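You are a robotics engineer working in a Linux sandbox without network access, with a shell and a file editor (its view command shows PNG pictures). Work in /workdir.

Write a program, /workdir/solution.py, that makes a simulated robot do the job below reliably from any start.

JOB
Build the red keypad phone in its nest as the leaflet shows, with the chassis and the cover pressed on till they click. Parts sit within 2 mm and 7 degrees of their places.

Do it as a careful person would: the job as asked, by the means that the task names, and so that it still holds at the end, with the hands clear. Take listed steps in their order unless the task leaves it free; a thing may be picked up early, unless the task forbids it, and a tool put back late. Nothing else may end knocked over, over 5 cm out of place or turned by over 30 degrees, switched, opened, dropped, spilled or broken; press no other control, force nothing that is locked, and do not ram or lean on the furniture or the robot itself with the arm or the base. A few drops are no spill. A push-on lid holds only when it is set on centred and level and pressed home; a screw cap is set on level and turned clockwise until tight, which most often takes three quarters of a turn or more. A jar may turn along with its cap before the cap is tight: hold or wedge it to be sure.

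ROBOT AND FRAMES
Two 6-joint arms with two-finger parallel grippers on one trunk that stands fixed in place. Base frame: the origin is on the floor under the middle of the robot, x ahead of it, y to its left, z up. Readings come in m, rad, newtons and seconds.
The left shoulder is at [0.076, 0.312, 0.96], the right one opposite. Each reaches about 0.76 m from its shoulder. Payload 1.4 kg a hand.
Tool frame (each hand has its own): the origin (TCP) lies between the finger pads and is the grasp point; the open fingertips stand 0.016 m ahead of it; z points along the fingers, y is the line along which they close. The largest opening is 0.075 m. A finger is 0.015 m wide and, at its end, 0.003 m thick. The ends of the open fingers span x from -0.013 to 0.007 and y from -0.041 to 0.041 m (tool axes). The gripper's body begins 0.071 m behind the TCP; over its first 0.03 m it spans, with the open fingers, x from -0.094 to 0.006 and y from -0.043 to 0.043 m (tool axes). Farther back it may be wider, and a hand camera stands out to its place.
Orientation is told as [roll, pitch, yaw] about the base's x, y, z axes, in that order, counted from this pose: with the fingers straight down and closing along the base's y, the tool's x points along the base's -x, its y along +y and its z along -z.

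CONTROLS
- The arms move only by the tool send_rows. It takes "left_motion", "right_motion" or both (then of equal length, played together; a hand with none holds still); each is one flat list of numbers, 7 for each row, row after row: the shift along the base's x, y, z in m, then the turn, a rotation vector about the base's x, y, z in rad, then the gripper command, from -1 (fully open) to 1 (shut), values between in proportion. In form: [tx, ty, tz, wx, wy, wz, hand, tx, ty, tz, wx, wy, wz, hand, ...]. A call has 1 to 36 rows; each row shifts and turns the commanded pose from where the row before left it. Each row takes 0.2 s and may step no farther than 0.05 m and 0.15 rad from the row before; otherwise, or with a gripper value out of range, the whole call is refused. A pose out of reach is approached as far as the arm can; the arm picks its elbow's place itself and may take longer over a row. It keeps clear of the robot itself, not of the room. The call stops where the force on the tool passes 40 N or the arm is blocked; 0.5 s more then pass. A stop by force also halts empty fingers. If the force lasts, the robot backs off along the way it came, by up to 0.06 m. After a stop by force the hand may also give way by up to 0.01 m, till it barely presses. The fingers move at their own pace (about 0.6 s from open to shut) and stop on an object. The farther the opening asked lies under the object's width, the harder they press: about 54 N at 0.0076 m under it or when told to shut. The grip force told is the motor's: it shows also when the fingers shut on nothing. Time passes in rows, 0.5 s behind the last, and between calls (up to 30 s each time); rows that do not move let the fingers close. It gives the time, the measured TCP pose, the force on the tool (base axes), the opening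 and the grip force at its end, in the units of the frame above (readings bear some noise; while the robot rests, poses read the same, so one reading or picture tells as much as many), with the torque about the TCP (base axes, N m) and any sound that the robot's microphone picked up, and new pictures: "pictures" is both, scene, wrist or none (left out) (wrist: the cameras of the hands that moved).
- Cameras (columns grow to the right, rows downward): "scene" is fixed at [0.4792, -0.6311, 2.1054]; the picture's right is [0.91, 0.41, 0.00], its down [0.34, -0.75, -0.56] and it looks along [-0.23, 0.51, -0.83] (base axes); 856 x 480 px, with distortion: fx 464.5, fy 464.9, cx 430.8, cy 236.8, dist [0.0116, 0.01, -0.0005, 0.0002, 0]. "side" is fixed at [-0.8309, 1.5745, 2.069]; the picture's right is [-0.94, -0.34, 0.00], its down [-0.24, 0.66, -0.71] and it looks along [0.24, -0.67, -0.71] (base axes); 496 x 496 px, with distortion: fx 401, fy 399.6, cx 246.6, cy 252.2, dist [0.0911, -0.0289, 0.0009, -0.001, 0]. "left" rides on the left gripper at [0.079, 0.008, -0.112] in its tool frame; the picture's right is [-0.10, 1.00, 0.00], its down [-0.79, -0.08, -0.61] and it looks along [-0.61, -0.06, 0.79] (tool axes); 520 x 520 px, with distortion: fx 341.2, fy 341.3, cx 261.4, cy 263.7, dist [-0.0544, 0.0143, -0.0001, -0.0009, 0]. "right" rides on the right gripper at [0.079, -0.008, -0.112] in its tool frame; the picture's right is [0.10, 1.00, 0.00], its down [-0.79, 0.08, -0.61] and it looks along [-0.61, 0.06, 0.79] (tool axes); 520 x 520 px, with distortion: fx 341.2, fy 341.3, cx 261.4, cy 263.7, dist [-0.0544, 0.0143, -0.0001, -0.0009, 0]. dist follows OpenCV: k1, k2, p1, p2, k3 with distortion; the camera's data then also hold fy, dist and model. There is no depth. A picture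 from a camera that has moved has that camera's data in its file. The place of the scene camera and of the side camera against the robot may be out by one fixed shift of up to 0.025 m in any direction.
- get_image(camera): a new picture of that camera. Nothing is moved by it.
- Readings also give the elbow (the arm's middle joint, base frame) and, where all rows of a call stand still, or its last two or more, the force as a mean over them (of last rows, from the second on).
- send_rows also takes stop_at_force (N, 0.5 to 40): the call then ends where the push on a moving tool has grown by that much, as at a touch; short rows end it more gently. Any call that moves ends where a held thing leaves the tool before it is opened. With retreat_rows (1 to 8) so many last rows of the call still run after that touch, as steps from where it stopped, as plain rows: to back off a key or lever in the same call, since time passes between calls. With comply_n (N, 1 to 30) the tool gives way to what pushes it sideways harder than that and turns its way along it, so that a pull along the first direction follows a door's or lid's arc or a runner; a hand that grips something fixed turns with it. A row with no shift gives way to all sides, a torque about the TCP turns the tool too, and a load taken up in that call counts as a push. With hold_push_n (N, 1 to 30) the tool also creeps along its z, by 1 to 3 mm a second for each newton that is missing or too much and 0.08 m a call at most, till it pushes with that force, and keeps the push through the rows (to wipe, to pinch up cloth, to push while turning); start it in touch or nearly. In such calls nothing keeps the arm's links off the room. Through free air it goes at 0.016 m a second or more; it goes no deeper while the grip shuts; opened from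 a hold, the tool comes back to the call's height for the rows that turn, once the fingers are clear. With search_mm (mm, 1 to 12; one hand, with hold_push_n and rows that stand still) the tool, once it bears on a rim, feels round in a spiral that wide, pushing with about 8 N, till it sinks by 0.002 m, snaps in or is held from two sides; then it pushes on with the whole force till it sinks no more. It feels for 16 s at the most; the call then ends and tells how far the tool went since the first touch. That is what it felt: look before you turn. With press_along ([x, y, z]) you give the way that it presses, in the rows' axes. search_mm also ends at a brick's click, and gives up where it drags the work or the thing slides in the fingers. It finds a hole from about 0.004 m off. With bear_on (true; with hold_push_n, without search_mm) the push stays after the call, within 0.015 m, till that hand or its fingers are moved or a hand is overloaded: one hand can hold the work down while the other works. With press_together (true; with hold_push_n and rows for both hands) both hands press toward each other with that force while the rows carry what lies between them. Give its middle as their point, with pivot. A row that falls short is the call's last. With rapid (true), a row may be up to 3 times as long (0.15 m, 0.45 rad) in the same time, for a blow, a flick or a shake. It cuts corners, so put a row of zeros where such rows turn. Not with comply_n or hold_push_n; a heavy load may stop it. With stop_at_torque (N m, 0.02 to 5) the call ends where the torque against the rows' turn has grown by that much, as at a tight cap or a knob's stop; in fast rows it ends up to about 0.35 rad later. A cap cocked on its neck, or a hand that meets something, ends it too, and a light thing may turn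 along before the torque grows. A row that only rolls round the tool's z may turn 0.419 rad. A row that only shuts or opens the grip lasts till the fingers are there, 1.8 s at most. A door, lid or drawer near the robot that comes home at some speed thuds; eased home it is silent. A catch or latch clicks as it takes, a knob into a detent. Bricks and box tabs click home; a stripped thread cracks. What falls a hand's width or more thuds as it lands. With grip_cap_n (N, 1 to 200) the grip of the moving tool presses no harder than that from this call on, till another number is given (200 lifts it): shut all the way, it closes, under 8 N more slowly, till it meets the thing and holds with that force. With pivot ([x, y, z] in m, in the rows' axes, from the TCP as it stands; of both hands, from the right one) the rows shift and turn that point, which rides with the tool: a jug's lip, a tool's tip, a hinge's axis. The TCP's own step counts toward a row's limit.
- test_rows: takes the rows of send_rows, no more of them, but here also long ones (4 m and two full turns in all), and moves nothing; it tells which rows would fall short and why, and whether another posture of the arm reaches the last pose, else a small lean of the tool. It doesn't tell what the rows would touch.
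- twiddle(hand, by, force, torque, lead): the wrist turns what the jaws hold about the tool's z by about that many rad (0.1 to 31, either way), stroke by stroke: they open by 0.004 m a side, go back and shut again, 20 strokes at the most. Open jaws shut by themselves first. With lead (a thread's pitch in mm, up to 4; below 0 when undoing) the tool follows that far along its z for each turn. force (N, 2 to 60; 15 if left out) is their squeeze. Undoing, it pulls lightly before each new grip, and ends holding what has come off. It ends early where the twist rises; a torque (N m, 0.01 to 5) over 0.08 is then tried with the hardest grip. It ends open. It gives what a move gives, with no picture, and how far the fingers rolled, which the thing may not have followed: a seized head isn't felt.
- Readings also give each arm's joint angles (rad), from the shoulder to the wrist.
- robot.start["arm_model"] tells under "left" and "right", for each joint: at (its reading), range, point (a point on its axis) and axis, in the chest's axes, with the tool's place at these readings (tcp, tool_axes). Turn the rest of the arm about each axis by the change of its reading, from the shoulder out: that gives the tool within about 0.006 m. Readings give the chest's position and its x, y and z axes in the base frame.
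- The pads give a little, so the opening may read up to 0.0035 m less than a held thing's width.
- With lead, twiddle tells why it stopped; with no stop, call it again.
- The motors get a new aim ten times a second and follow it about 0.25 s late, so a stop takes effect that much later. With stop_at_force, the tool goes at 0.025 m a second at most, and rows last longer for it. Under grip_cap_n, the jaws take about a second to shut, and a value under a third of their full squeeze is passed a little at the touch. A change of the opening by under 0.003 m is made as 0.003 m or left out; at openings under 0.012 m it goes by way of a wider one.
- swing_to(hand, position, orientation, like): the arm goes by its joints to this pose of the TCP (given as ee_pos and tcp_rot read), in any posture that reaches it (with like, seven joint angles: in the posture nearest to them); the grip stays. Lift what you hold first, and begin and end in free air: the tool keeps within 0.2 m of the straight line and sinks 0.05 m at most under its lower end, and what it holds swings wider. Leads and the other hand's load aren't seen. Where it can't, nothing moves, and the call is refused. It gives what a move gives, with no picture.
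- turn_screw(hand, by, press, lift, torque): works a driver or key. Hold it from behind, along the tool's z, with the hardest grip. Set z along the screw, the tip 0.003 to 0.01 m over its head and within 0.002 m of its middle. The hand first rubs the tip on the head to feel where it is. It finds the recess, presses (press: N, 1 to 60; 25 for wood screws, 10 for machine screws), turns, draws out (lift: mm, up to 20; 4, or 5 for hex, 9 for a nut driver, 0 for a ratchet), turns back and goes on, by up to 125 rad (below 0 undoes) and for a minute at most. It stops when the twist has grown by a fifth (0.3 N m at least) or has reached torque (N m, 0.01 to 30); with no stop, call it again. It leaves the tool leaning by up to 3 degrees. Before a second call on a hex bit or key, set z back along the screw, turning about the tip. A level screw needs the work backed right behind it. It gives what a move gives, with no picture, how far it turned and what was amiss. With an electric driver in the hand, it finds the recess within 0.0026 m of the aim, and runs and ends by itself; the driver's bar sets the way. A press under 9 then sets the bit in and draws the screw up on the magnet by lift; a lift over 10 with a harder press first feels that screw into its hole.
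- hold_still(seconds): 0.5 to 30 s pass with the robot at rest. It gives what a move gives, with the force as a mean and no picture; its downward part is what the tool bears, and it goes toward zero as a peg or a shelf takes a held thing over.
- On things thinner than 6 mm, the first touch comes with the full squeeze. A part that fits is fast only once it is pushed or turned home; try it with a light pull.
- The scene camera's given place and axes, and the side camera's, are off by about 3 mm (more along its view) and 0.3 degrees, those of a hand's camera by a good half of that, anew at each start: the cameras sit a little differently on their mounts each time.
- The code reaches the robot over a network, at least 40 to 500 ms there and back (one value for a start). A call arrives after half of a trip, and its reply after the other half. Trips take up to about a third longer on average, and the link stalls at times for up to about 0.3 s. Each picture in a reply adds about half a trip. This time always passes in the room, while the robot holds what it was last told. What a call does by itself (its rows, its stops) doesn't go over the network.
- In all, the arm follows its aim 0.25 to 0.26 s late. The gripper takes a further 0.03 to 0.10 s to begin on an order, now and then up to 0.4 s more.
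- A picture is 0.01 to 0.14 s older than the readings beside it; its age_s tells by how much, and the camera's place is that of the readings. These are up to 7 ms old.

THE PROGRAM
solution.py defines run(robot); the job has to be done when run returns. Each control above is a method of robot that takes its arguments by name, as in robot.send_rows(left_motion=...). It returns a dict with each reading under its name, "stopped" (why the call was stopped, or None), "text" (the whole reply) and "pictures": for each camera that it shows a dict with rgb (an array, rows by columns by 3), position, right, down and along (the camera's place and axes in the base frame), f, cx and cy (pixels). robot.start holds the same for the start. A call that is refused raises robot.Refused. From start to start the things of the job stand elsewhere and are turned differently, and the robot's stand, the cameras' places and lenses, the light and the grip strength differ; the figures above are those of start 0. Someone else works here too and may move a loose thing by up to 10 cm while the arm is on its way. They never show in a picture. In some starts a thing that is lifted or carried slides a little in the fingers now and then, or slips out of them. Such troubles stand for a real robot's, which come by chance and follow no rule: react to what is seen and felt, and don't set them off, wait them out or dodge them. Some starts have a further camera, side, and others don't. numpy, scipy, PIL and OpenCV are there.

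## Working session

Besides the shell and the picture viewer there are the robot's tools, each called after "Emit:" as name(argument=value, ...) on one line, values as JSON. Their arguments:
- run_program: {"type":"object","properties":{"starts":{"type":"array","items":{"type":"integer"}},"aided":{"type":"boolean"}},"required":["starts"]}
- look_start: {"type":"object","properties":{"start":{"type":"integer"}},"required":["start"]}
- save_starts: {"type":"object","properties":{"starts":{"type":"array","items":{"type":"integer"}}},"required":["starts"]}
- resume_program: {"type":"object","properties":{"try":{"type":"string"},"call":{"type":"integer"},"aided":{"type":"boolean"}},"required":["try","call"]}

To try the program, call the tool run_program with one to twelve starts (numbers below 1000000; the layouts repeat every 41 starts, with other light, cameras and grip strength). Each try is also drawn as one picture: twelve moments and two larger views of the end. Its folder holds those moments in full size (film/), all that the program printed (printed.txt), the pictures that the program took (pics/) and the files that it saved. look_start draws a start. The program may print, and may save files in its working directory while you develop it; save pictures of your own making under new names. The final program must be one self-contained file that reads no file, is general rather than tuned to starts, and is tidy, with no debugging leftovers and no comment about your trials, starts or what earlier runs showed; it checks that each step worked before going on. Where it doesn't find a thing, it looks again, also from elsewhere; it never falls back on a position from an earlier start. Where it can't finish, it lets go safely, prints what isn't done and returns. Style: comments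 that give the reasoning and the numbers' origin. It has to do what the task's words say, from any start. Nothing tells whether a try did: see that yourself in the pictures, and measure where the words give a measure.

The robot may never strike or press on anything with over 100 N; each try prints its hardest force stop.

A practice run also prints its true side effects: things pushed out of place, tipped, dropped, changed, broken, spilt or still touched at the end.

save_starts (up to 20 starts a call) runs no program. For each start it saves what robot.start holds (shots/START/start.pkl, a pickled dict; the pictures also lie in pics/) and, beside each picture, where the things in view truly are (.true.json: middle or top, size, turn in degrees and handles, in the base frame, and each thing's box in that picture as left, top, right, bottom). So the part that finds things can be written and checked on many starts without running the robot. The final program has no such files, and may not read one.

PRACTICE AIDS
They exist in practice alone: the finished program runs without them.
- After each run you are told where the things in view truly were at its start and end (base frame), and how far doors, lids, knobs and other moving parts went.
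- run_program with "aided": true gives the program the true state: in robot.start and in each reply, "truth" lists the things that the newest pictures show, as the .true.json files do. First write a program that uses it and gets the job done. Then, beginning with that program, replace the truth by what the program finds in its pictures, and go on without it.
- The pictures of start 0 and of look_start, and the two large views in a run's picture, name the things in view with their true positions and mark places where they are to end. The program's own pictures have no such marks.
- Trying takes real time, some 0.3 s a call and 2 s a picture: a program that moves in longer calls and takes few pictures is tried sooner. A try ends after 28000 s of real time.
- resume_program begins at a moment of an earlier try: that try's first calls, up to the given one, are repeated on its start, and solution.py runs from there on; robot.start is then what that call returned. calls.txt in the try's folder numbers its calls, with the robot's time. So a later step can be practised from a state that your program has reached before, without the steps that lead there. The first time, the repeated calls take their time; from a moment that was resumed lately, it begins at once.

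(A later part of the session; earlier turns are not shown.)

```bash
cd /workdir; cat src/70_job.py | head -c 29000
```

```text
# ----------------------------------------------------------------- the job

SEATED = (0.3, 0.3, 0, 0, 0, 0.4)       # a part has some play in its seat, and so has the phone in the nest
JUST_LEFT = (1, 1, 1.5, 2, 2, 2)        # in its seat or aslant on a wall
SIDES = ((1, 0), (-1, 0), (0, 1), (0, -1))
PECKS = 6
CLICK_TRAVEL = 0.7                      # mm that the chassis and the cover sink as they click
CLICK_PUSH = 34                         # N: push fits take up to 30 N, and the robot stops itself at 40


class Job:
    """Picking, placing and pressing, each checked by the hand's camera."""

    def __init__(self, robot):
        self.world, self.grip, self.doubtful = World(robot), None, set()

    def seat_of(self, step):
        return self.world[step.host].frame @ flat_pose(*np.array(step.seat) * MM)

    def miss_of(self, step):
        """The part's place against its seat: shifts in mm and turns in degrees."""
        return step_between(self.seat_of(step), self.world[step.part].frame) / UNITS

    def pick(self, step, grip, exact):
        """Take the part; if exact, only at the grip's height."""
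        world, arm, part = self.world, grip.arm, self.world[step.part]
        root = part.chain()[-1]

        def look():
            edges = world.look(arm, root, part)
            share, alike = edges.agreement(part)[0], resemblance(edges.view, world.known, part)
            note('pick ', arm.miss(part.frame @ grip.hold), edges.agreement(part), alike)
            if share < 0.3 or alike < 0.25:
                raise Lost(part)

        world.make_way(arm)
        world.attend(arm, root)
        opening = min(grip.width + 0.012, FULL_OPENING)
        arm.travel(raised(part.frame @ grip.hold, 0.025), opening)
        look()
        arm.adjust(raised(part.frame @ grip.hold, part.shape.high[0, 2] + 0.002))
        look()
        thin, narrow = step.tip < 0, min(grip.width + 5 * MM, FULL_OPENING - 3.3 * MM)
        for attempt in range(6):
            if exact:
                arm.reach(part.frame @ grip.hold, (2, 1.2, 2))
                for least in (5, 2, 2):
                    arm.settle(part.frame @ grip.hold, narrow, (1.2, 1.0, 0.7), least)
                    look()
                    if (np.abs(arm.miss(part.frame @ grip.hold)) < (2.2, 2, 1.3)).all():
                        break
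                if (np.abs(arm.miss(part.frame @ grip.hold)) > 4).any():
                    break
            else:
                # Where the ground is near, the fingertips simply go down till they meet it.
                for _ in range(3):
                    arm.reach(raised(part.frame @ grip.hold, -(2.5 + attempt) * MM), (1.2, 1.4, 0.5), 6)
                    arm.relax()
                    look()
                    if np.abs(arm.miss(part.frame @ grip.hold)[:2]).max() < 2.2:
                        break
            # Fingers that shut all the way can flip a thin part, so they stop 3 mm short of its width.
            arm.fingers(grip.width - 3 * MM if thin else 0, 6, grip_cap_n=step.squeeze)
            # The jaws centre the part between them; a thin one often jumps up with one edge as they touch.
            held, lying = inverse(arm.hand.place) @ part.frame, part.place
            held[1, 3] = 0
            doubt = (0.3, 1.5, 1, 8, 1, 1) if thin else np.maximum(part.doubt / UNITS, (1, 1, 0.1, 1, 1, 2))
            part.lay(arm.hand.place @ held, doubt, part.host)
            edges = world.look(arm, root, part)
            held = inverse(arm.hand.place) @ part.frame
            off = step_between(inverse(grip.hold), held) / UNITS
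            slant = abs(step_between(lying, part.place)[3]) * grip.width / MM if thin else 0
            note('held ', off, 'slant', slant, edges.agreement(part), 'opening', (arm.opening - grip.width) / MM, arm.reply[arm.side + '_grip_force'], truth(part))
            # Too high, the fingers hold too little of it; too low, they stand on the walls of its seat.
            level = min(-1.0, step.tip + 0.6) < off[2] - slant / 2 < (1.6 - min(0, step.tip + 1.6)) + 0.1 * attempt
            if -(2 if thin else 3.8) * MM < arm.opening - grip.width < 0.8 * MM and slant < 2.2 + 0.5 * attempt and (level or not exact):
                held[1, 3] = 0
                part.put(held, (0.2, 1, 0.2, 3, 2, 2) if grip.yaw % 180 else (1, 0.2, 0.2, 2, 3, 2), arm.hand)
                arm.load, arm.load_width = part, arm.opening
                return
            arm.fingers(narrow if exact else opening, 3)
            part.put(lying if thin else part.place, (1, 1, 0.1, 0.1, 0.1, 2) if exact else doubt, part.host)
            look()
        raise Trouble(f'the fingers get no hold on the {part.name}')

    def let_go(self, arm, place, doubt, host):
        """Open the fingers a little and rise clear of the part."""
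        part, arm.load = arm.load, None
        part.lay(place, doubt, host)
        arm.fingers(arm.load_width + 0.0055, 3, pictures='none')
        arm.rise(0.018, pictures='none')

    def set_down(self, arm, stage):
        """Leave the held part on the bench by the nest, for another grip."""
        world, part, nest = self.world, arm.load, self.world['nest']
        world.attend(arm, nest)
        arm.travel(raised(stage, 0.018) @ inverse(part.place))
        # The hand may hide the nest here; it can do without, as the bench is found by touch.
        with suppress(Lost):
            world.look(arm, nest, part)
        for depth in np.arange(3, 16, 3) * MM:
            arm.adjust(raised(stage, -depth) @ inverse(part.place), pictures='none')
            note('stage', step_between(stage, part.frame) / UNITS, truth(part))
            if part.frame[2, 3] > BENCH_Z - depth + 2.5 * MM:
                break
        arm.relax()
        self.let_go(arm, flat_pose(*part.frame[:2, 3], BENCH_Z, yaw_of(part.frame)), (2, 2, 0.3, 0.3, 0.3, 5), nest)
        arm.fingers(min(arm.opening + 0.02, FULL_OPENING), 2)
        if is_large(part):
            world.set_apart(part, part.frame)
        else:
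            edges = world.look(arm, nest, part)
            note('staged', step_between(part.expected, part.place) / UNITS, edges.agreement(part), truth(part))
            part.put(part.place, (1.5, 1.5, 0.1, 0.1, 0.1, 3), nest)

    def insert(self, step, arm):
        """Lower the held part into its seat and let go; True if it was seen to sink in.

        The soft arm comes down up to 1 mm off its aim, and a pocket has 0.6 mm of play.
        So a part that stays on the wall is lifted, looked at and lowered anew.
        """
        world, part, nest = self.world, arm.load, self.world['nest']

        def goal(height):
            return raised(self.seat_of(step), height * MM) @ inverse(part.place)

        def look(word):
            edges = world.look(arm, nest, part)
            note(word, self.miss_of(step), 'slid', step_between(part.expected, part.place) / UNITS, edges.agreement(part), truth(part))
            return self.miss_of(step)

        world.attend(arm, nest)
        arm.travel(goal(18))
        look('over ')
        # Beside a small part the fingertips come to stand on the pocket's wall; pictures tell heights to 0.9 mm.
        standing = 0 if is_large(part) else step.wall - arm.fingertips(inverse(part.place))[:, 2].min() / MM
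        deep = np.clip(standing + 0.9, 1.2, step.wall - 0.6)
        for peck in range(PECKS):
            for _ in range(3):
                arm.reach(goal(step.wall + 2.5 - min(step.tip, 0)), (0.7, 0.7, 1.2), 20)
                if np.abs(look('hover')[:2]).max() < 1.4:
                    break
            arm.lower(goal(0), deep)
            miss = look('down ')
            aside = np.abs(miss[:2]).max() + abs(miss[5]) * DEG * part.shape.size.max() / 4 / MM
            sank = miss[2] < deep and aside < 1.8
            # If it twice rests high yet true to its seat, it is the fingers that keep it up.
            if sank or (peck and aside < 0.3 + 0.15 * peck and miss[2] < step.wall + 2):
                break
        arm.relax()
        self.let_go(arm, raised(part.frame, -miss[2] * MM), JUST_LEFT, world[step.host])
        return sank

    def drop_in(self, step, arm):
        """Hold the card just over its holder and let it fall the last 4 mm: the fingers don't fit in."""
        world, part, nest = self.world, arm.load, self.world['nest']

        def goal(clearance):
            hand = self.seat_of(step) @ inverse(part.place)
            return raised(hand, self.seat_of(step)[2, 3] + (step.wall + clearance) * MM - arm.fingertips(hand)[:, 2].min())

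        world.attend(arm, nest)
        arm.travel(goal(14))
        world.look(arm, nest, part)
        arm.reach(goal(3), (1, 1, 1), 2)
        # The holder leaves 0.5 mm of play, and the hand comes to rest that near in one step of ten.
        for within in np.linspace(0.3, 0.8, 14):
            world.look(arm, nest, part)
            miss = self.miss_of(step)
            note('hover', miss, arm.miss(goal(1.6)), 'slid', step_between(part.expected, part.place) / UNITS, truth(part))
            if np.abs(miss[:2]).max() < within + 0.05 and abs(miss[5]) < 3 * within and arm.miss(goal(1.6))[2] < 2:
                break
            arm.reach(goal(1.6), (within, within, 1.5), 80)
        self.let_go(arm, raised(part.frame, -miss[2] * MM), JUST_LEFT, world[step.host])

    def side_views(self, step, grip):
        """Two views of a seat, 0.1 m apart: one alone can't tell a raised part from a shifted one."""
        world, arm, part, views = self.world, grip.arm, self.world[step.part], []

        # The fingertips pass 10 mm over the part, even if it lies on a wall.
        height = max(0.018, part.shape.size[2] + (step.wall + 10 - step.tip) * MM)

        def aside(offset):
            return self.seat_of(step) @ flat_pose(0, 0, height, grip.yaw * DEG) @ flat_pose(0.01, offset, 0, -grip.yaw * DEG) @ grip.hold

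        offsets = [0] + [offset for offset in np.linspace(-0.08, 0.08, 17) if arm.room(aside(offset)) > 0.01]
        low, high = min(offsets), max(offsets)
        world.make_way(arm)
        world.attend(arm, world['nest'])
        for offset in (max(low, min(-0.05, high - 0.1)), min(high, max(0.05, low + 0.1))):
            arm.travel(aside(offset), straight=np.linalg.norm(step_between(arm.hand.place, aside(offset))) < 0.2)
            views.append(world.look(arm, world['nest'], part).view.pin(part.host))
        return views

    def is_seated(self, step, views, sank):
        """Tell whether the part lies flat in its seat, or aslant on one of the walls."""
        world, part, seat = self.world, self.world[step.part], flat_pose(*np.array(step.seat) * MM)
        size, wall = part.shape.size[:2], step.wall * MM
        ways = [seat] + [nudged(seat, np.r_[1.3 * MM * np.array(side), wall / 2, np.arcsin(wall / size[::-1] * [side[1], -side[0]]), 0])
                         for side in SIDES]
        # The errors of models and fits grow with a part's size; a small part's rim is true to 0.3 mm.
        trials, slack = [], np.interp(size.max(), [0.02, 0.12], [0.3, 0.8])
        for number, way in enumerate(ways):
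            part.put(way, (1, 1, 0.1 + 0.4 * slack, *(slack * MM / size[::-1] / DEG), 3), world[step.host])
            slide_to_fit(views, world.known, part)
            found = fit_views(views, world.known, [part], (3.01, 2.5, 2), [part], 0.6)
            # A part that was seen to sink in most likely lies flat, so a slant has to fit clearly better.
            favour = (0.15 if sank else 0.03) * (number == 0)
            trials.append((np.mean([edges.agreement(part, 0.6)[0] for edges in found] or 0) + favour, part.place))
        share, place = max(trials, key=lambda trial: trial[0])
        part.put(place, (1.5, 1.5, 0.7, 3, 3, 4), part.host)
        miss, alike = self.miss_of(step), max(resemblance(view, world.known, part) for view in views)
        # How high its highest corner is, less the 0.3 degrees that a fit's tilt may be out.
        lift = miss[2] + np.maximum(np.abs(miss[[4, 3]]) - 0.3, 0) * DEG @ size / 2 / MM
        note('rest ', miss, 'lift', lift, np.array([trial[0] for trial in trials]) * 10, alike, truth(part))
        if share < 0.3 or alike < 0.25:
            raise Lost(part)
        if lift > 0.55 * step.wall or np.abs(miss[:2]).max() > 1.6 or abs(miss[5]) > 6:
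            return False
        part.put(seat @ flat_pose(*miss[:2] * MM, 0, miss[5] * DEG), SEATED, part.host)
        return True

    def touch(self, arm, axes, point):
        """Shut the fingers and set their tips lightly on a point; returns the hand's pose for it."""
        nest = self.world['nest']
        spot = inverse(nest.frame) @ pose(axes, point - fingertip(axes))
        arm.travel(raised(nest.frame @ spot, 0.014), straight=True, pictures='none')
        arm.fingers(0, 6, grip_cap_n=20)
        self.world.look(arm, nest)
        arm.reach(raised(nest.frame @ spot, 0.003), (1.2, 1.2, 1.5))
        arm.adjust(raised(nest.frame @ spot, -0.002), pictures='none')
        note('touch', arm.miss(nest.frame @ spot))
        return nest.frame @ spot

    def nudge(self, step, arm, side):
        """Push a part that lies aslant on a wall off it; side (x, y) tells which. False if out of reach.

        A fingertip on its top would slide sooner than the part, and an upright finger would stop
        at the wall. Leaning, the fingers' flat ends make a ramp that reaches over the wall.
        """
        world, part, nest = self.world, self.world[step.part], self.world['nest']
        half, heading = np.abs(side) @ part.shape.size[:2] / 2, np.arctan2(-side[1], -side[0])
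        # The ramp's foot goes 2 mm lower than the raised edge, so the ramp meets it 5.5 mm ahead.
        level = part.shape.high[0, 2] + (step.wall - 2) * MM
        start = half + (max(0, self.miss_of(step)[:2] @ side) + 8) * MM

        def ramp(axes, distance, height=0.0):
            return self.seat_of(step) @ pose(axes, [*np.multiply(side, distance), level + height] - fingertip(axes))

        ways = [(other, axes) for other in world.arms.values()
                for axes in (tool_axes(heading, 20 * DEG), tool_axes(heading + np.pi, -20 * DEG))]
        rooms = [min(0.15, *(other.room(ramp(axes, distance, height), 0.4) for distance, height in ((start, 0.045), (0, 0))))
                 for other, axes in ways]
        if max(rooms) < 0.03:
            return False
        arm, axes = ways[np.argmax([room + 0.05 * (room > 0.03 and way[0] is arm) for room, way in zip(rooms, ways)])]
        world.make_way(arm)
        world.attend(arm, nest)
        arm.travel(ramp(axes, start, 0.016), np.clip(np.abs(side[::-1]) @ part.shape.size[:2] - 0.005, 0, 0.03))
        world.look(arm, nest)
        arm.reach(ramp(axes, start, 0.004), (1.5, 1.5, 1.5))
        arm.fingers(None, 1)
        world.look(arm, nest)
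        arm.reach(ramp(axes, start), (1.2, 0.9, 0.7), 20)
        note('ramp', np.array(side), arm.side, arm.miss(ramp(axes, start)), truth(part))
        for _ in range(12):
            arm.creep(ramp(axes, half - 0.002))
            note('  at ', step_between(ramp(axes, half), arm.hand.place)[3:] / DEG, arm.miss(ramp(axes, half)), np.array(arm.reply[arm.side + '_force']))
            if abs(arm.miss(ramp(axes, half - 0.002))[0]) < 3:
                break
        arm.relax()
        arm.adjust(ramp(axes, start, 0.005), pictures='none')
        arm.rise(0.018, pictures='none')
        return True

    def press(self, step):
        """Press a part with the shut fingertips, harder and harder; True if it clicks and stays down."""
        arm, part = self.grip.arm, self.world[step.part]
        arm.sounds.clear()
        # First over the card holder, which is nearest to the middle, then toward each end.
        for along in (-2.7, -30, 30):
            self.touch(arm, (part.frame @ self.grip.hold)[:3, :3], apply(part.frame, [along * MM, 0, part.shape.size[2]]))
            start, push = arm.aim, 0
            while not arm.sounds and push < CLICK_PUSH and start[2, 3] - arm.aim[2, 3] < 0.14:
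                # The arm gives about 2 mm for each newton, so these steps come up to the push from below.
                deeper = raised(arm.aim, -np.clip((CLICK_PUSH + 1 - push) * 1.5 * MM, 0.004, 0.016))
                reply = arm.send(line(arm.aim, deeper, 0.008) + [deeper] * 2, pictures='none')
                push = np.inf if reply['stopped'] else reply[arm.side + '_force'][2]
                note('push ', push, (start - arm.aim)[2, 3] / MM)
            arm.send(line(arm.aim, raised(start, 0.025), 0.02), pictures='none')
            arm.strain = np.zeros(6)
            if arm.sounds:
                break
        arm.fingers(FULL_OPENING, 3, pictures='none')
        note('pressed', arm.sounds, truth(part))
        # Over a part that stands proud it may click, but pops off again once the push is gone.
        if not arm.sounds or 'pop' in arm.sounds:
            return False
        part.put(flat_pose(0, 0, (step.seat[2] - CLICK_TRAVEL) * MM), SEATED, part.host)
        return True

    def see_home(self, step, sank):
        """Check a part that has been let go at its seat, and nudge it in if need be; True if it lies there."""
        part, tried = self.world[step.part], []
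        # A thin part is hard to take out again, so it is nudged for longer.
        for nudges_left in reversed(range(3 if step.tip > 0 else 7)):
            if self.is_seated(step, self.side_views(step, self.grip), sank):
                return True
            # It is on the wall that it is shifted toward and that it rises toward.
            miss = self.miss_of(step)
            toward = miss[:2] + np.array([-miss[4], miss[3]]) * DEG * part.shape.size[:2] / (step.wall * MM)
            for side in sorted(SIDES, key=lambda side: 0.5 * tried.count(side) - toward @ side) * bool(nudges_left):
                tried.append(side)
                if self.nudge(step, self.grip.arm, side):
                    break
        # If it hasn't stirred for pushes from all sides, more likely the pictures err than that it is caught.
        if step.tip < 0 and np.abs(miss[:2]).max() < 2.5:
            self.doubtful.add(step.part)
            part.put(flat_pose(*np.array(step.seat) * MM), SEATED, part.host)
            return True
        return False

    def is_home(self, step):
        """Whether a part that lies about at its seat is in it, or can be nudged in."""
        miss, seat = self.miss_of(step), self.seat_of(step)
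        if np.abs(miss[:2]).max() > 4 or abs(miss[5]) > 15:
            return False
        self.grip = next((grip for grip in fitting_grips(self.world, step, seat) if allowed(self.world, grip, seat)), self.grip)
        return self.see_home(step, sank=False)

    def fit_part(self, step, failed):
        """One try at bringing a part from where it lies into its seat; True if it lies there afterwards."""
        self.grip, stage = plan(self.world, step, self.seat_of(step), failed)
        grip = self.grip
        note('grip', *name_of(grip), 'direct' if stage is None else 'staged')
        failed.append(name_of(grip))
        # Fingers that go down too far beside a part on a riser or on the phone would take that along.
        self.pick(step, grip, exact=stage is None or crowding(self.world, self.world[step.part], grip) < -1.5)
        failed.clear()
        if stage is not None:
            self.set_down(grip.arm, stage)
            return False
        return self.see_home(step, sank=(self.drop_in if step.part == 'test card' else self.insert)(step, grip.arm))

    def unload(self, arm):
        if arm.load:
            self.set_down(arm, min(stages(self.world, arm.load), key=lambda stage: awkwardness(self.grip, stage)))

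    def recover(self, step, trouble):
        """Get the hand clear and empty, and find again what was lost."""
        world, arm = self.world, self.grip.arm
        note('TROUBLE', trouble, truth(world[step.part]))
        self.unload(arm)
        arm.rise(0.02, pictures='none')
        if isinstance(trouble, Lost) and trouble.thing.name in KITS:
            world.find(trouble.thing, [], [arm])
        if isinstance(trouble, Lost) and trouble.thing is world[step.part]:
            world.refind(arm, trouble.thing)

    def seat(self, step):
        """Get a part into its seat from wherever it lies, and whatever happens to it on the way."""
        failed, trouble, self.grip = [], None, None
        for attempt in range(10):
            try:
                if trouble:
                    self.recover(step, trouble)
                # A part that has slipped over its seat may well have fallen into it.
                unchecked, trouble = attempt == 0 or isinstance(trouble, Lost), None
                if unchecked and self.is_home(step) or self.fit_part(step, failed):
                    return
            except Trouble as new_trouble:
                if self.grip is None or trouble and not isinstance(new_trouble, Lost):
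                    raise
                trouble = new_trouble
        raise Trouble(f'the {step.part} does not go into its seat')

    def assemble(self, step):
        """Do one step of the leaflet. What won't stay pressed on comes off again, and the parts under it are seen to."""
        for tries_left in (2, 1, 0):
            self.seat(step)
            if step.part not in CLICKING or self.press(step):
                return
            if tries_left:
                self.pick(step, self.grip, exact=True)
                self.unload(self.grip.arm)
                for earlier in CLICKING[step.part]:
                    self.seat(earlier)
        raise Trouble(f'the {step.part} does not click home')

    def withdraw(self):
        """Leave nothing in the fingers, and take both hands away from the work."""
        world = self.world
        for arm in world.arms.values():
            with suppress(Trouble):
                self.unload(arm)
        for arm in world.arms.values():
            with suppress(Trouble):
                world.make_way(arm)
```

```bash
cd /workdir; cat src/20_shapes.py src/25_models.py src/35_find.py; cat dev/exp14.py; cat tools/d3.py tools/top.py
```

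```text
# ------------------------------------------------------------------ shapes

BENCH_Z = 0.740
BENCH, BLUE, NAVY, TEAL = (195, 180, 145), (75, 170, 210), (55, 85, 165), (45, 120, 115)
RED, ORANGE, YELLOW, GREEN = (185, 55, 50), (230, 135, 45), (235, 195, 55), (45, 125, 65)
WHITE, STEEL, PLATE, GREY = (228, 228, 218), (195, 192, 185), (165, 165, 165), (140, 142, 150)
SMOKE, SLATE, BLACK = (70, 65, 65), (60, 60, 60), (40, 40, 42)
GOLD, BRASS, LENS = (215, 170, 70), (165, 125, 40), (36, 33, 68)
SIDE_SHADE = 0.6


def slab(length, width, z0, z1, colour, at=(0, 0), radius=0.0, wall=np.inf, trust=1.0):
    """An upright block; with a wall it is open at the top, like a tray."""
    x, y = at
    return dict(low=(x - length / 2, y - width / 2, z0), high=(x + length / 2, y + width / 2, z1),
                colour=colour, radius=radius, wall=wall, trust=trust)


def patch(length, width, z, colour, at=(0, 0), radius=0.0, trust=1.0):
    return slab(length, width, z, z + 0.02, colour, at, radius, trust=trust)


def disc(diameter, z, colour, at=(0, 0), trust=1.0):
    return patch(diameter, diameter, z, colour, at, diameter / 2, trust)


def ridge(length, width, z, at, bright=False):
    """The thin wall round a pocket, which shows as a dark line, or as a bright one if it is of steel."""
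    return dict(patch(length, width, z, None, at, trust=1.5 if bright else 0.5), line=-1 if bright else 1)


class Shape:
    """Upright blocks with rounded corners, and points along their upper and lower rims."""

    def __init__(self, *blocks):
        self.low, self.high, self.radius, self.wall = (np.array([b[key] for b in blocks], float) * MM
                                                       for key in ('low', 'high', 'radius', 'wall'))
        self.colour = np.array([b['colour'] for b in blocks if b['colour'] is not None], float)
        self.middle = (self.low + self.high)[:, :2] / 2
        self.straight = (self.high - self.low)[:, :2] / 2 - self.radius[:, None]
        self.size = self.high.max(0) - self.low.min(0)
        rows = []
        for number, entry in enumerate(blocks):
            low, high = self.low[number, 2], self.high[number, 2]
            # A lower rim lies in its own shadow and is the less sure one.
            rims = [(high, 1.0)] + [(low, 0.4)] * int(high - low > 0.6 * MM)
            for height, trust in rims * (entry['trust'] > 0):
                for spot, along, spacing in self.rim(number):
                    rows.append([*spot, height, *along, 0, spacing, trust * entry['trust'], number])
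        rows = np.array(rows)
        self.points, self.along, self.spacing, self.trust = rows[:, :3], rows[:, 3:6], rows[:, 6], rows[:, 7]
        self.block = rows[:, 8].astype(int)
        self.lines = np.array([entry.get('line', 0) for entry in blocks])[self.block]
        self.lot = (np.arange(len(rows)) * 0.618034) % 1

    def rim(self, number):
        middle, straight, radius = self.middle[number], self.straight[number], self.radius[number]
        spacing = np.clip((straight.max() + radius) / 12, 0.7 * MM, 4 * MM)
        for quarter in range(4):
            out = np.round([np.cos(quarter * np.pi / 2), np.sin(quarter * np.pi / 2)])
            along = np.array([-out[1], out[0]])
            half = straight @ np.abs(along) - (0.6 * MM if radius == 0 else 0)
            count = int(2 * half / spacing + 0.7)
            for share in (np.arange(count) + 0.5) / max(count, 1):
                yield middle + out * (straight + radius) + along * half * (2 * share - 1), along, spacing
            count = int(radius * np.pi / 2 / spacing + 0.3)
            for angle in (np.arange(count) + 0.5) / max(count, 1) * np.pi / 2:
                ray = out * np.cos(angle) + along * np.sin(angle)
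                yield middle + (out + along) * straight + ray * radius, (-ray[1], ray[0]), spacing


FINGER_PIECES = [
    [(5.4, 0, 15.1), (-6.3, 0, 15.1), (6.3, 2.5, 15.6), (-6.3, 2.5, 15.1), (6.4, 7.4, -12.2), (6.4, 0, -12.2),
     (-26.2, 0, -12.2)],
    [(6.4, 7.4, -12.2), (6.4, 0, -12.2), (-26.2, 0, -12.2), (6.8, 25.5, -57), (6.8, 0, -57), (-58, 0, -57),
     (-20, 27, -57)]]
FINGER_OUTLINE = [(5.39, 0, 15.09), (-6.28, 0, 15.08), (-35.6, 0, -25), (6.26, 2.51, 15.56), (6.35, 7.35, -12.16),
                  (6.74, 20.63, -45)]
BODY_BELOW = 0.29


def finger_points(points, side, opening):
    points = np.array(points, float) * MM
    points[:, 1] = side * (points[:, 1] + opening / 2)
    return points



# The parts as measured in close pictures, in mm. A part's x runs from the earpiece end of the
# phone to its microphone end, and its origin is the middle of its underside.
SHAPES = {
    'nest': Shape(slab(163.1, 91.5, 0, 7.85, PLATE, trust=0), patch(163.1, 91.5, 7.9, PLATE, trust=0.5),
                  patch(9.05, 51.9, 9.1, YELLOW, (-75.45, 0)),
                  *[slab(24.85, 4.75, 8.1, 11.5, BLACK, (x * 54.83, y * 30)) for x in (-1, 1) for y in (-1, 1)],
                  *[slab(4.45, 16.45, 8.1, 11.5, BLACK, (x * 65, y * 19.7)) for x in (-1, 1) for y in (-1, 1)]),
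    'face shell': Shape(slab(124.2, 54.2, 0, 4.1, RED, radius=8, wall=1.5),
                        patch(34.8, 33.8, 2.1, SMOKE, (-23.45, 0), 1), patch(2.9, 11.8, 2.1, SMOKE, (-53.4, 0), 1.4),
                        *[patch(6.5, 11.6, 2.1, SMOKE, (7.45 + 8.2 * row, y), 1.2)
                          for row in range(5) for y in (-13, 0, 13)]),
    'earpiece': Shape(slab(9.8, 18, 0.6, 4.5, BLACK), patch(7.85, 15.3, 5.15, STEEL),
                      *[patch(2, 2.3, 5.3, GOLD, (0, y)) for y in (-5, 5)]),
    'microphone': Shape(slab(9, 12.9, 1.1, 4.85, ORANGE), disc(5.8, 5.25, STEEL)),
    'display': Shape(slab(42, 39.9, 0, 5.05, STEEL, trust=0), patch(42, 39.9, 5.1, STEEL),
                     patch(15.7, 18, 5.35, ORANGE, (13.3, 0)), patch(3.1, 14, 5.4, BLACK, (6.9, 0))),
    'keypad': Shape(slab(44, 42, 0, 4.55, WHITE, trust=0), patch(44, 42, 4.6, WHITE), patch(2.9, 24, 5.1, GREEN, (-20, 0)),
                    *[disc(3.05, 5, GREY, (7.95 * row + 0.4, y)) for row in range(-2, 3) for y in (-13, 0, 13)]),
    'main board': Shape(slab(116.2, 47.3, 0.3, 1.25, GREEN), patch(32, 30, 3.2, STEEL, (-26, 0)),
                        patch(18, 21, 3.2, STEEL, (17, -6.5)), patch(7.7, 8.6, 2.95, STEEL, (54.1, 0))),
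    'chassis': Shape(slab(124, 54, 0, 7.2, GREY, radius=8), slab(17.4, 27.6, 7.2, 10.6, SLATE, (-2.7, 0), trust=0),
                     *[patch(1.5, 2.7, 10.95, GOLD, (x, y)) for x in (-5.4, -2.8, -0.2) for y in (-4, 4)],
                     *[patch(3.3, 2.1, 7.45, GOLD, (10.7, y)) for y in (-4, 0, 4)],
                     ridge(13.45, 11, 7.65, (-50.8, 15.6)), ridge(15.4, 14.8, 7.65, (-50.8, -8.2)),
                     ridge(17.3, 26, 7.65, (-33.1, 0)), ridge(12, 17.9, 7.4, (-18.3, 0)),
                     ridge(40.3, 46.1, 7.65, (28, 0)), ridge(10.4, 32, 7.65, (53.4, 0)),
                     ridge(16.8, 27.7, 12, (-2.7, 0), bright=True)),
    'vibration motor': Shape(slab(8.9, 16.1, 0.65, 4.35, BRASS), patch(5.15, 12.6, 4.9, STEEL, radius=0.8)),
    'torch lamp': Shape(slab(11, 9.1, 0.3, 5.45, WHITE), disc(4.2, 5.9, YELLOW)),
    'camera': Shape(slab(13, 13, 0.4, 4.85, SLATE), disc(5.7, 5.4, LENS, trust=0.6)),
    'aerial': Shape(slab(6.8, 29.9, 0.4, 5.8, ORANGE)),
    'loudspeaker': Shape(slab(14.6, 23.6, 0.5, 5.7, NAVY), patch(9.7, 19, 6.2, SLATE, radius=3.5)),
    'test card': Shape(slab(15.2, 24.85, 0.3, 0.8, TEAL), patch(15.2, 16.75, 0.85, YELLOW, (0, -4.05))),
    'small battery': Shape(slab(38.1, 44.1, 0.5, 5.75, BLACK), patch(7.3, 40.4, 6.1, YELLOW, (-13.55, 0))),
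    'battery cover': Shape(slab(124, 54, 0, 8.1, RED, radius=8), disc(6.8, 9.1, WHITE, (-50.6, 15.55)),
                           disc(9.2, 9.5, SMOKE, (-50.8, -8.2))),
}

# Each mat is a kit tray: its parts lie on risers at these spots, about 10 mm over the bench.
RISER_TOP = {'left mat': 10, 'right mat': 10.3}
KITS = {'left mat': {'face shell': (0, -108.1), 'main board': (0, -22.2), 'display': (-42.1, 56),
                     'keypad': (42.1, 56), 'earpiece': (-42.1, 122.1), 'microphone': (42.1, 122.1)},
        'right mat': {'small battery': (-56, 51.9), 'aerial': (6.1, 51.9), 'loudspeaker': (58.1, 51.9),
                      'camera': (-66.1, 120), 'torch lamp': (-22, 120), 'vibration motor': (22.1, 120),
                      'test card': (66.2, 120)}}
# A riser is about 0.8 times as long and as wide as its part.
SHAPES.update({mat: Shape(slab(190, 300, 0, 3, BLUE, radius=8),
                          *[slab(*SHAPES[name].size[:2] * 0.8 / MM, 3, RISER_TOP[mat], BLUE, spot, trust=0)
                            for name, spot in kit.items()]) for mat, kit in KITS.items()})


# ----------------------------------------------------------------- finding

def colour_cast(views):
    """What a camera adds to the tints, judged by the bench, which fills most of a view from above."""
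    seen = np.concatenate([tints(view.smooth[view.free][::7]) for view in views]) - tints(BENCH)
    cast_now = np.zeros(3)
    for width in (0.25, 0.15, 0.08):
        cast_now = np.median(seen[np.abs(seen - cast_now)[:, :2].max(1) < width], 0)
    return cast_now


def unlikeness(seen, colour):
    """0 for the same colour, 1 for another one. Glare pales strong colours, shadows darken all."""
    wanted = tints(colour)
    off = seen - wanted
    spread = 0.09 + 0.3 * np.hypot(wanted[..., 0], wanted[..., 1])
    return 1 - np.exp(-0.5 * ((off[..., :2] ** 2).sum(-1) / spread ** 2 + (off[..., 2] / 0.55) ** 2))


def top_grid(part, count, share=1.0):
    """A grid of points over this share of a part's top, in its own frame."""
    steps = np.linspace(-share / 2, share / 2, count)
    x, y = np.meshgrid(steps * part.shape.size[0], steps * part.shape.size[1])
    return np.c_[x.ravel(), y.ravel(), np.full(count * count, part.shape.high[0, 2])]


def resemblance(view, things, part):
    """How far (0 to 1) the picture has the part's colours rather than those of what is behind it."""
    spots, eye = apply(part.frame, top_grid(part, 15, 0.85)), view.camera.frame[:3, 3]
    _, colours, owner = cast(things, eye, spots - eye)
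    behind = hues(cast([thing for thing in things if thing is not part], eye, spots - eye)[1])
    pixels = view.project(spots)
    seen = hues(view.colours(pixels[None]).clip(0))[0] - view.cast * [1, 1, 0.4]
    # 0 at the colour behind, 1 at the part's; a spot counts by how much these two differ.
    step = hues(colours) - behind
    weight = (step ** 2).sum(1) + 1e-9
    share = np.clip(((seen - behind) * step).sum(1) / weight, 0, 1)
    weight = np.minimum(weight, 0.1) * (owner == things.index(part)) * view.shows(pixels)
    return (share * weight).sum() / (weight.sum() + 0.05)


def heights(things, points):
    """The height of the topmost surface over each point of the bench."""
    above = np.r_[points[:, :2].mean(0), 50]
    rays = np.c_[points[:, :2], np.full(len(points), BENCH_Z)] - above
    return above[2] + rays[:, 2] * cast(things, above, rays)[0]


def rested(things, part, frame):
    """How the part lies when it is let down on the things at this frame's x, y and turn."""
    level = flat_pose(*frame[:2, 3], 0, yaw_of(frame))
    grid = top_grid(part, 15, 0.95) * [1, 1, 0]
    # Its underside is the plane that is lowest at its middle of all those that clear the things.
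    z, *slope = linprog([1, 0, 0], -np.c_[np.ones(len(grid)), grid[:, :2]], -heights(things, apply(level, grid)),
                        bounds=[(None, None), (-1, 1), (-1, 1)]).x
    return level @ pose(turn(np.arctan([slope[1], -slope[0], 0])), [0, 0, z])


def sightings(view, group, others, area, cell, count=3):
    """Likely places (score, frame) of group[0], with what it carries, in the area (x0, x1, y0, y1).

    The picture is laid flat on the level of the thing's top, and the thing's colours as seen
    from above are slid over it at every turn. A cell counts as far as it looks more like the
    thing than like the grounds; a band round the thing counts against it if it looks alike too.
    """
    thing = group[0]
    frame, size = thing.frame, thing.shape.size
    radius = np.hypot(*size[:2]) / 2 + 3 * cell
    half = int(radius / cell)
    xs, ys = (np.arange(low - half * cell, high + half * cell, cell) for low, high in (area[:2], area[2:]))
    level = frame[2, 3] + thing.shape.high[0, 2]
    grid = np.stack(np.broadcast_arrays(xs[:, None], ys, level), -1)
    pixels, eye = view.project(grid), view.camera.frame[:3, 3]
    seen, shown = tints(view.colours(pixels)) - view.cast, view.shows(pixels)
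    behind = cast(others, eye, (grid - eye).reshape(-1, 3))[1].reshape(grid.shape)
    grounds = [behind, BENCH] + [BLUE] * bool(others and thing.name not in KITS)
    ground = np.min([unlikeness(seen, colour) for colour in grounds], 0)

    steps = np.arange(-2 * half, 2 * half + 1) * cell / 2
    spots = apply(frame, np.stack(np.broadcast_arrays(steps[:, None], steps, size[2]), -1).reshape(-1, 3))
    above = frame[:3, 3] + [0, 0, 50]
    _, colours, owner = cast(group, above, spots - above)
    covered = (owner >= 0).reshape(len(steps), -1).astype(np.float32)
    palette, which, amount = np.unique(colours[owner >= 0], axis=0, return_inverse=True, return_counts=True)
    layers = []
    for number, colour in enumerate(palette):
        gain = (ground - unlikeness(seen, colour)) * shown
        if amount[number] >= 8:
            stencil = np.zeros(len(owner), np.float32)
            stencil[np.nonzero(owner >= 0)[0][which.ravel() == number]] = 1
            # The small marks tell which way round the thing lies, so they count the more.
            layers.append((gain, stencil.reshape(covered.shape) * min(3, float(amount.max() / amount[number]) ** 0.5)))
        if number == amount.argmax():
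            layers.append((-np.maximum(gain, 0), cv2.dilate(covered, np.ones((9, 9))) - covered))

    turn_step = min(15 * DEG, 1.5 * cell / radius)
    yaws = np.linspace(-np.pi, np.pi, 2 * int(np.pi / turn_step), endpoint=False)
    best, best_yaw = -np.inf, 0
    for yaw in yaws:
        warp = cv2.getRotationMatrix2D((2 * half, 2 * half), yaw / DEG, 1)
        score = sum(cv2.matchTemplate(gain.astype(np.float32), cv2.blur(cv2.warpAffine(stencil, warp, covered.shape),
                                                                        (3, 3))[::2, ::2], cv2.TM_CCORR)
                    for gain, stencil in layers) / covered.sum() * 4
        best, best_yaw = np.maximum(best, score), np.where(score > best, yaw, best_yaw)
    found = []
    rows, columns = np.indices(best.shape)
    while len(found) < count and best.max() > 0.1:
        row, column = np.unravel_index(best.argmax(), best.shape)
        found.append((best.max(), flat_pose(xs[row + half], ys[column + half], frame[2, 3], best_yaw[row, column])))
        best[np.hypot(rows - row, columns - column) * cell < size[:2].min() / 2 + cell] = 0
    return found


def settle_camera(views):
    """Correct the camera's place on the hand by the outline of the open fingers in these views."""
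    view, camera = views[0], views[0].camera
    # The dark fingers stay put while the ground changes, so the brightest picture shows them clean.
    bright = np.max([other.smooth.max(2) for other in views], 0)
    corners = np.array([finger_points(FINGER_OUTLINE, side, view.opening) for side in (-1, 1)])
    spots = [(a, b, share) for a, b, count in ((0, 1, 5), (1, 2, 25), (3, 4, 20), (4, 5, 15), (0, 3, 2))
             for share in np.linspace(0.15, 0.8, count)]
    points = np.concatenate([[side[a] + (side[b] - side[a]) * share for a, b, share in spots] for side in corners])
    ahead = points + 1e-3 * np.concatenate([[side[b] - side[a] for a, b, _ in spots] for side in corners])
    inner = np.repeat([finger_points([(0, 2, -10)], side, view.opening)[0] for side in (-1, 1)], len(spots), 0)
    given, step = camera.place, np.zeros(6)
    firmness = np.repeat([1 / (1.5 * MM) ** 2, 1 / (0.17 * DEG) ** 2], 3)

    def shown(where, step):
        return view.pixels(apply(inverse(nudged(given, step)), where))

    for reach in (14, 10, 8, 6, 4, 3, 2, 2):
        pixels = shown(points, step)
        normal = (shown(ahead, step) - pixels)[:, ::-1] * [-1, 1]
        normal *= np.sign(((pixels - shown(inner, step)) * normal).sum(1, keepdims=True))
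        normal /= np.linalg.norm(normal, axis=1, keepdims=True)
        across = np.arange(-reach, reach + 0.01, 0.25)
        grid = (pixels[:, None] + normal[:, None] * across[:, None]).astype(np.float32)
        profile = cv2.remap(bright, grid[..., 0], grid[..., 1], cv2.INTER_CUBIC)
        rise = np.gradient(profile, axis=1) * (profile < 170)
        peak = np.maximum(rise - 0.7 * rise.max(1, keepdims=True), 0) + 1e-9
        peak *= np.abs(across - across[rise.argmax(1), None]) < 1.5
        misses = -(peak * across).sum(1) / peak.sum(1)
        weight = 4 * (rise.max(1) > 4) / (1 + (misses / (reach / 8 + 0.1)) ** 2)
        slopes = np.stack([((shown(points, step + 1e-5 * unit) - pixels) * normal).sum(1) / 1e-5 for unit in np.eye(6)], 1)
        step -= np.linalg.solve(slopes.T @ (slopes * weight[:, None]) + np.diag(firmness),
                                slopes.T @ (weight * misses) + firmness * step)
    camera.put(nudged(given, step), SURE, camera.host)
    for other in views:
        other.free = other.free_of_hand()
def run(robot):
    job, index = begin(robot)
    W = job.world
    try:
        W.survey()
        part = max((W['chassis'], W['battery cover']), key=lambda p: abs(p.frame[0,3] - 0.38))
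        arm = W.arms['right']; W.make_way(arm)
        for depth, opening in ((0.012, 0.0), (0.024, 0.0), (0.018, 0.03)):
            top = apply(part.frame, [0, 0, part.shape.size[2] - 0.001])
            far = top[0] > 0.4
            heading = np.arctan2(*(top[:2] - arm.pivots[0, :2])[::-1]) if far else 0
            way = -np.array([np.cos(heading), np.sin(heading), 0]) if far else np.array([1., 0, 0])
            for lean in ((0, 10, 20, 30, 35, 40, 45) if far else (-20, -10, 0)):
                axes = tool_axes(heading, lean * DEG); spot = pose(axes, top - fingertip(axes))
                if min(arm.room(spot, 0.45), arm.room(raised(spot, 0.05), 0.3)) > 0.03: break
            note('drag', part.name, 'lean', lean, depth, opening, arm.room(spot, 0.45), truth(part))
            arm.travel(raised(spot, 0.03), opening, grip_cap_n=20)
            arm.fingers(opening, 4)
            W.look(arm, part.chain()[-1], part)
            top = apply(part.frame, [0, 0, part.shape.size[2] - 0.001]); spot = pose(axes, top - fingertip(axes))
            arm.reach(raised(spot, 0.005), (2, 2, 2))
            arm.adjust(raised(spot, -0.002))
            note('touch', arm.miss(spot), np.array(arm.reply['right_force']), truth(part))
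            arm.send(line(arm.aim, raised(arm.aim, -depth), 0.006) * 1)
            note('press', arm.miss(spot), np.array(arm.reply['right_force']), truth(part))
            p0 = arm.read[:3, 3]
            arm.send(line(arm.aim, flat_pose(*way * 0.035) @ arm.aim, 0.004) + [flat_pose(*way * 0.035) @ arm.aim])
            note('moved', (arm.read[:3, 3] - p0) / MM, np.array(arm.reply['right_force']), truth(part))
            moved = (arm.read[:3, 3] - p0) * [1, 1, 0]
            arm.relax(); arm.rise(0.03)
            arm.fingers(0.075, 3)
            note('after', truth(part))
            part.put(flat_pose(*moved / 2) @ part.place, FALLEN, part.host)
            W.refind(arm, part)
            note('found', part.frame[:3, 3] / MM, yaw_of(part.frame) / DEG, truth(part))
    except Exception: print(''.join(traceback.format_exc().splitlines(True)[-5:]))
import lib; from lib import *
RAW=pickle.load(open('/workdir/tools/nests.pkl','rb')); RAW.update({6:(384,-91),9:(434,-41),19:(384,-91),23:(434,-91),24:(384,-41),30:(384,-91)})
NEST={s:(384+50*round((x-384)/50),9+50*round((y-9)/50)) for s,(x,y) in RAW.items()}
Arm.clears_body=lambda self,*a: True
World.make_way=lambda self,arm: None
def layout(s):
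    nx,ny=NEST[s]
    T=truths(s); W=World(Fake(pickle.load(open(f'/workdir/shots/{s}/start.pkl','rb'))))
    for m,ref in(('left mat','main board'),('right mat','small battery')):
        W[m].place=flat_pose(*T[ref]['centre'][:2],BENCH_Z,T[ref]['yaw']*DEG)@flat_pose(*(-np.array(KITS[m][ref])*MM),0)
    for n in('chassis','battery cover'): W[n].place=flat_pose(*T[n]['centre'][:2],BENCH_Z,T[n]['yaw']*DEG)
    W['nest'].place=flat_pose(nx*MM,ny*MM,BENCH_Z,-np.pi/2); W.known=list(W.things.values()); return W
def word(g): return f"{g.arm.side[0]}{'x' if g.yaw%180 else 'y'}{g.lean}"
if __name__=='__main__':
  for s in map(int,sys.argv[1:]) if sys.argv[1:] else NEST:
    try: W=layout(s)
    except KeyError as e: print(s,'no',e); continue
    out=[]; t0=time.time()
    for st in STEPS:
        p=W[st.part]; goal=W[st.host].frame@flat_pose(*np.array(st.seat)*MM); w=st.part.split()[-1][:3]+':'; odd=False
        try:
            for k in range(3):
                g,stage=plan(W,st,goal,[]); w+=word(g); odd|=abs(g.lean)>10
                if stage is None: break
                p.put(stage,SURE); w+=f'>({stage[0,3]:.2f},{stage[1,3]:.2f})'; odd=True
        except Trouble: w+='NONE'; odd=True
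        if odd: out.append(w)
        p.put(flat_pose(*np.array(st.seat)*MM),SURE,W[st.host])
    print(f'{s:2d} {NEST[s]} {time.time()-t0:.0f}s',' '.join(out),flush=True)
# top.py layouts...: the scene picture laid flat on the bench
import sys; sys.path.insert(0,'/workdir/tools')
from lib import *
ims=[]
View.free_of_hand=lambda self,margin=3: np.ones(self.rgb.shape[:2],bool)
for s in map(int,sys.argv[1:]):
    st=pickle.load(open(f'/workdir/shots/{s}/start.pkl','rb')); p=st['pictures']['scene']
    cam=Thing('c',None,pose(nearest_turn(np.c_[p['right'],p['down'],p['along']]),p['position'])); v=View(p,cam,0.07)
    tj=[t for t in json.load(open(f'/workdir/shots/{s}/pics/000_scene.true.json'))['things'] if 'box' in t]
    P=np.array([t['centre'] for t in tj]); U=np.array([[(t['box'][0]+t['box'][2])/2,(t['box'][1]+t['box'][3])/2] for t in tj])
    for _ in range(5):
        r=(v.project(P)-U).ravel(); J=np.stack([((v.project(P-1e-3*e)-U).ravel()-r)/1e-3 for e in np.eye(3)[:2]],1)
        cam.place=flat_pose(*-np.linalg.lstsq(J,r,rcond=None)[0],0)@cam.place
    xs=np.arange(.9,.05,-.002); ys=np.arange(.5,-.65,-.002)
    im=v.colours(v.project(np.stack(np.broadcast_arrays(xs[:,None],ys,.742),-1))).clip(0,255).astype(np.uint8)[...,::-1].copy()
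    for x in np.arange(.1,.9,.1): cv2.putText(im,f'{x:.1f}-',(0,int((.9-x)/.002)+4),0,.4,(0,0,255))
    for y in np.arange(-.6,.5,.1): cv2.putText(im,f'|{y:.1f}',(int((.5-y)/.002)-2,420),0,.4,(0,255,255))
    cv2.putText(im,str(s),(40,20),0,.7,(0,0,255),2); ims.append(im)
sheet('top.png',ims,2)
```

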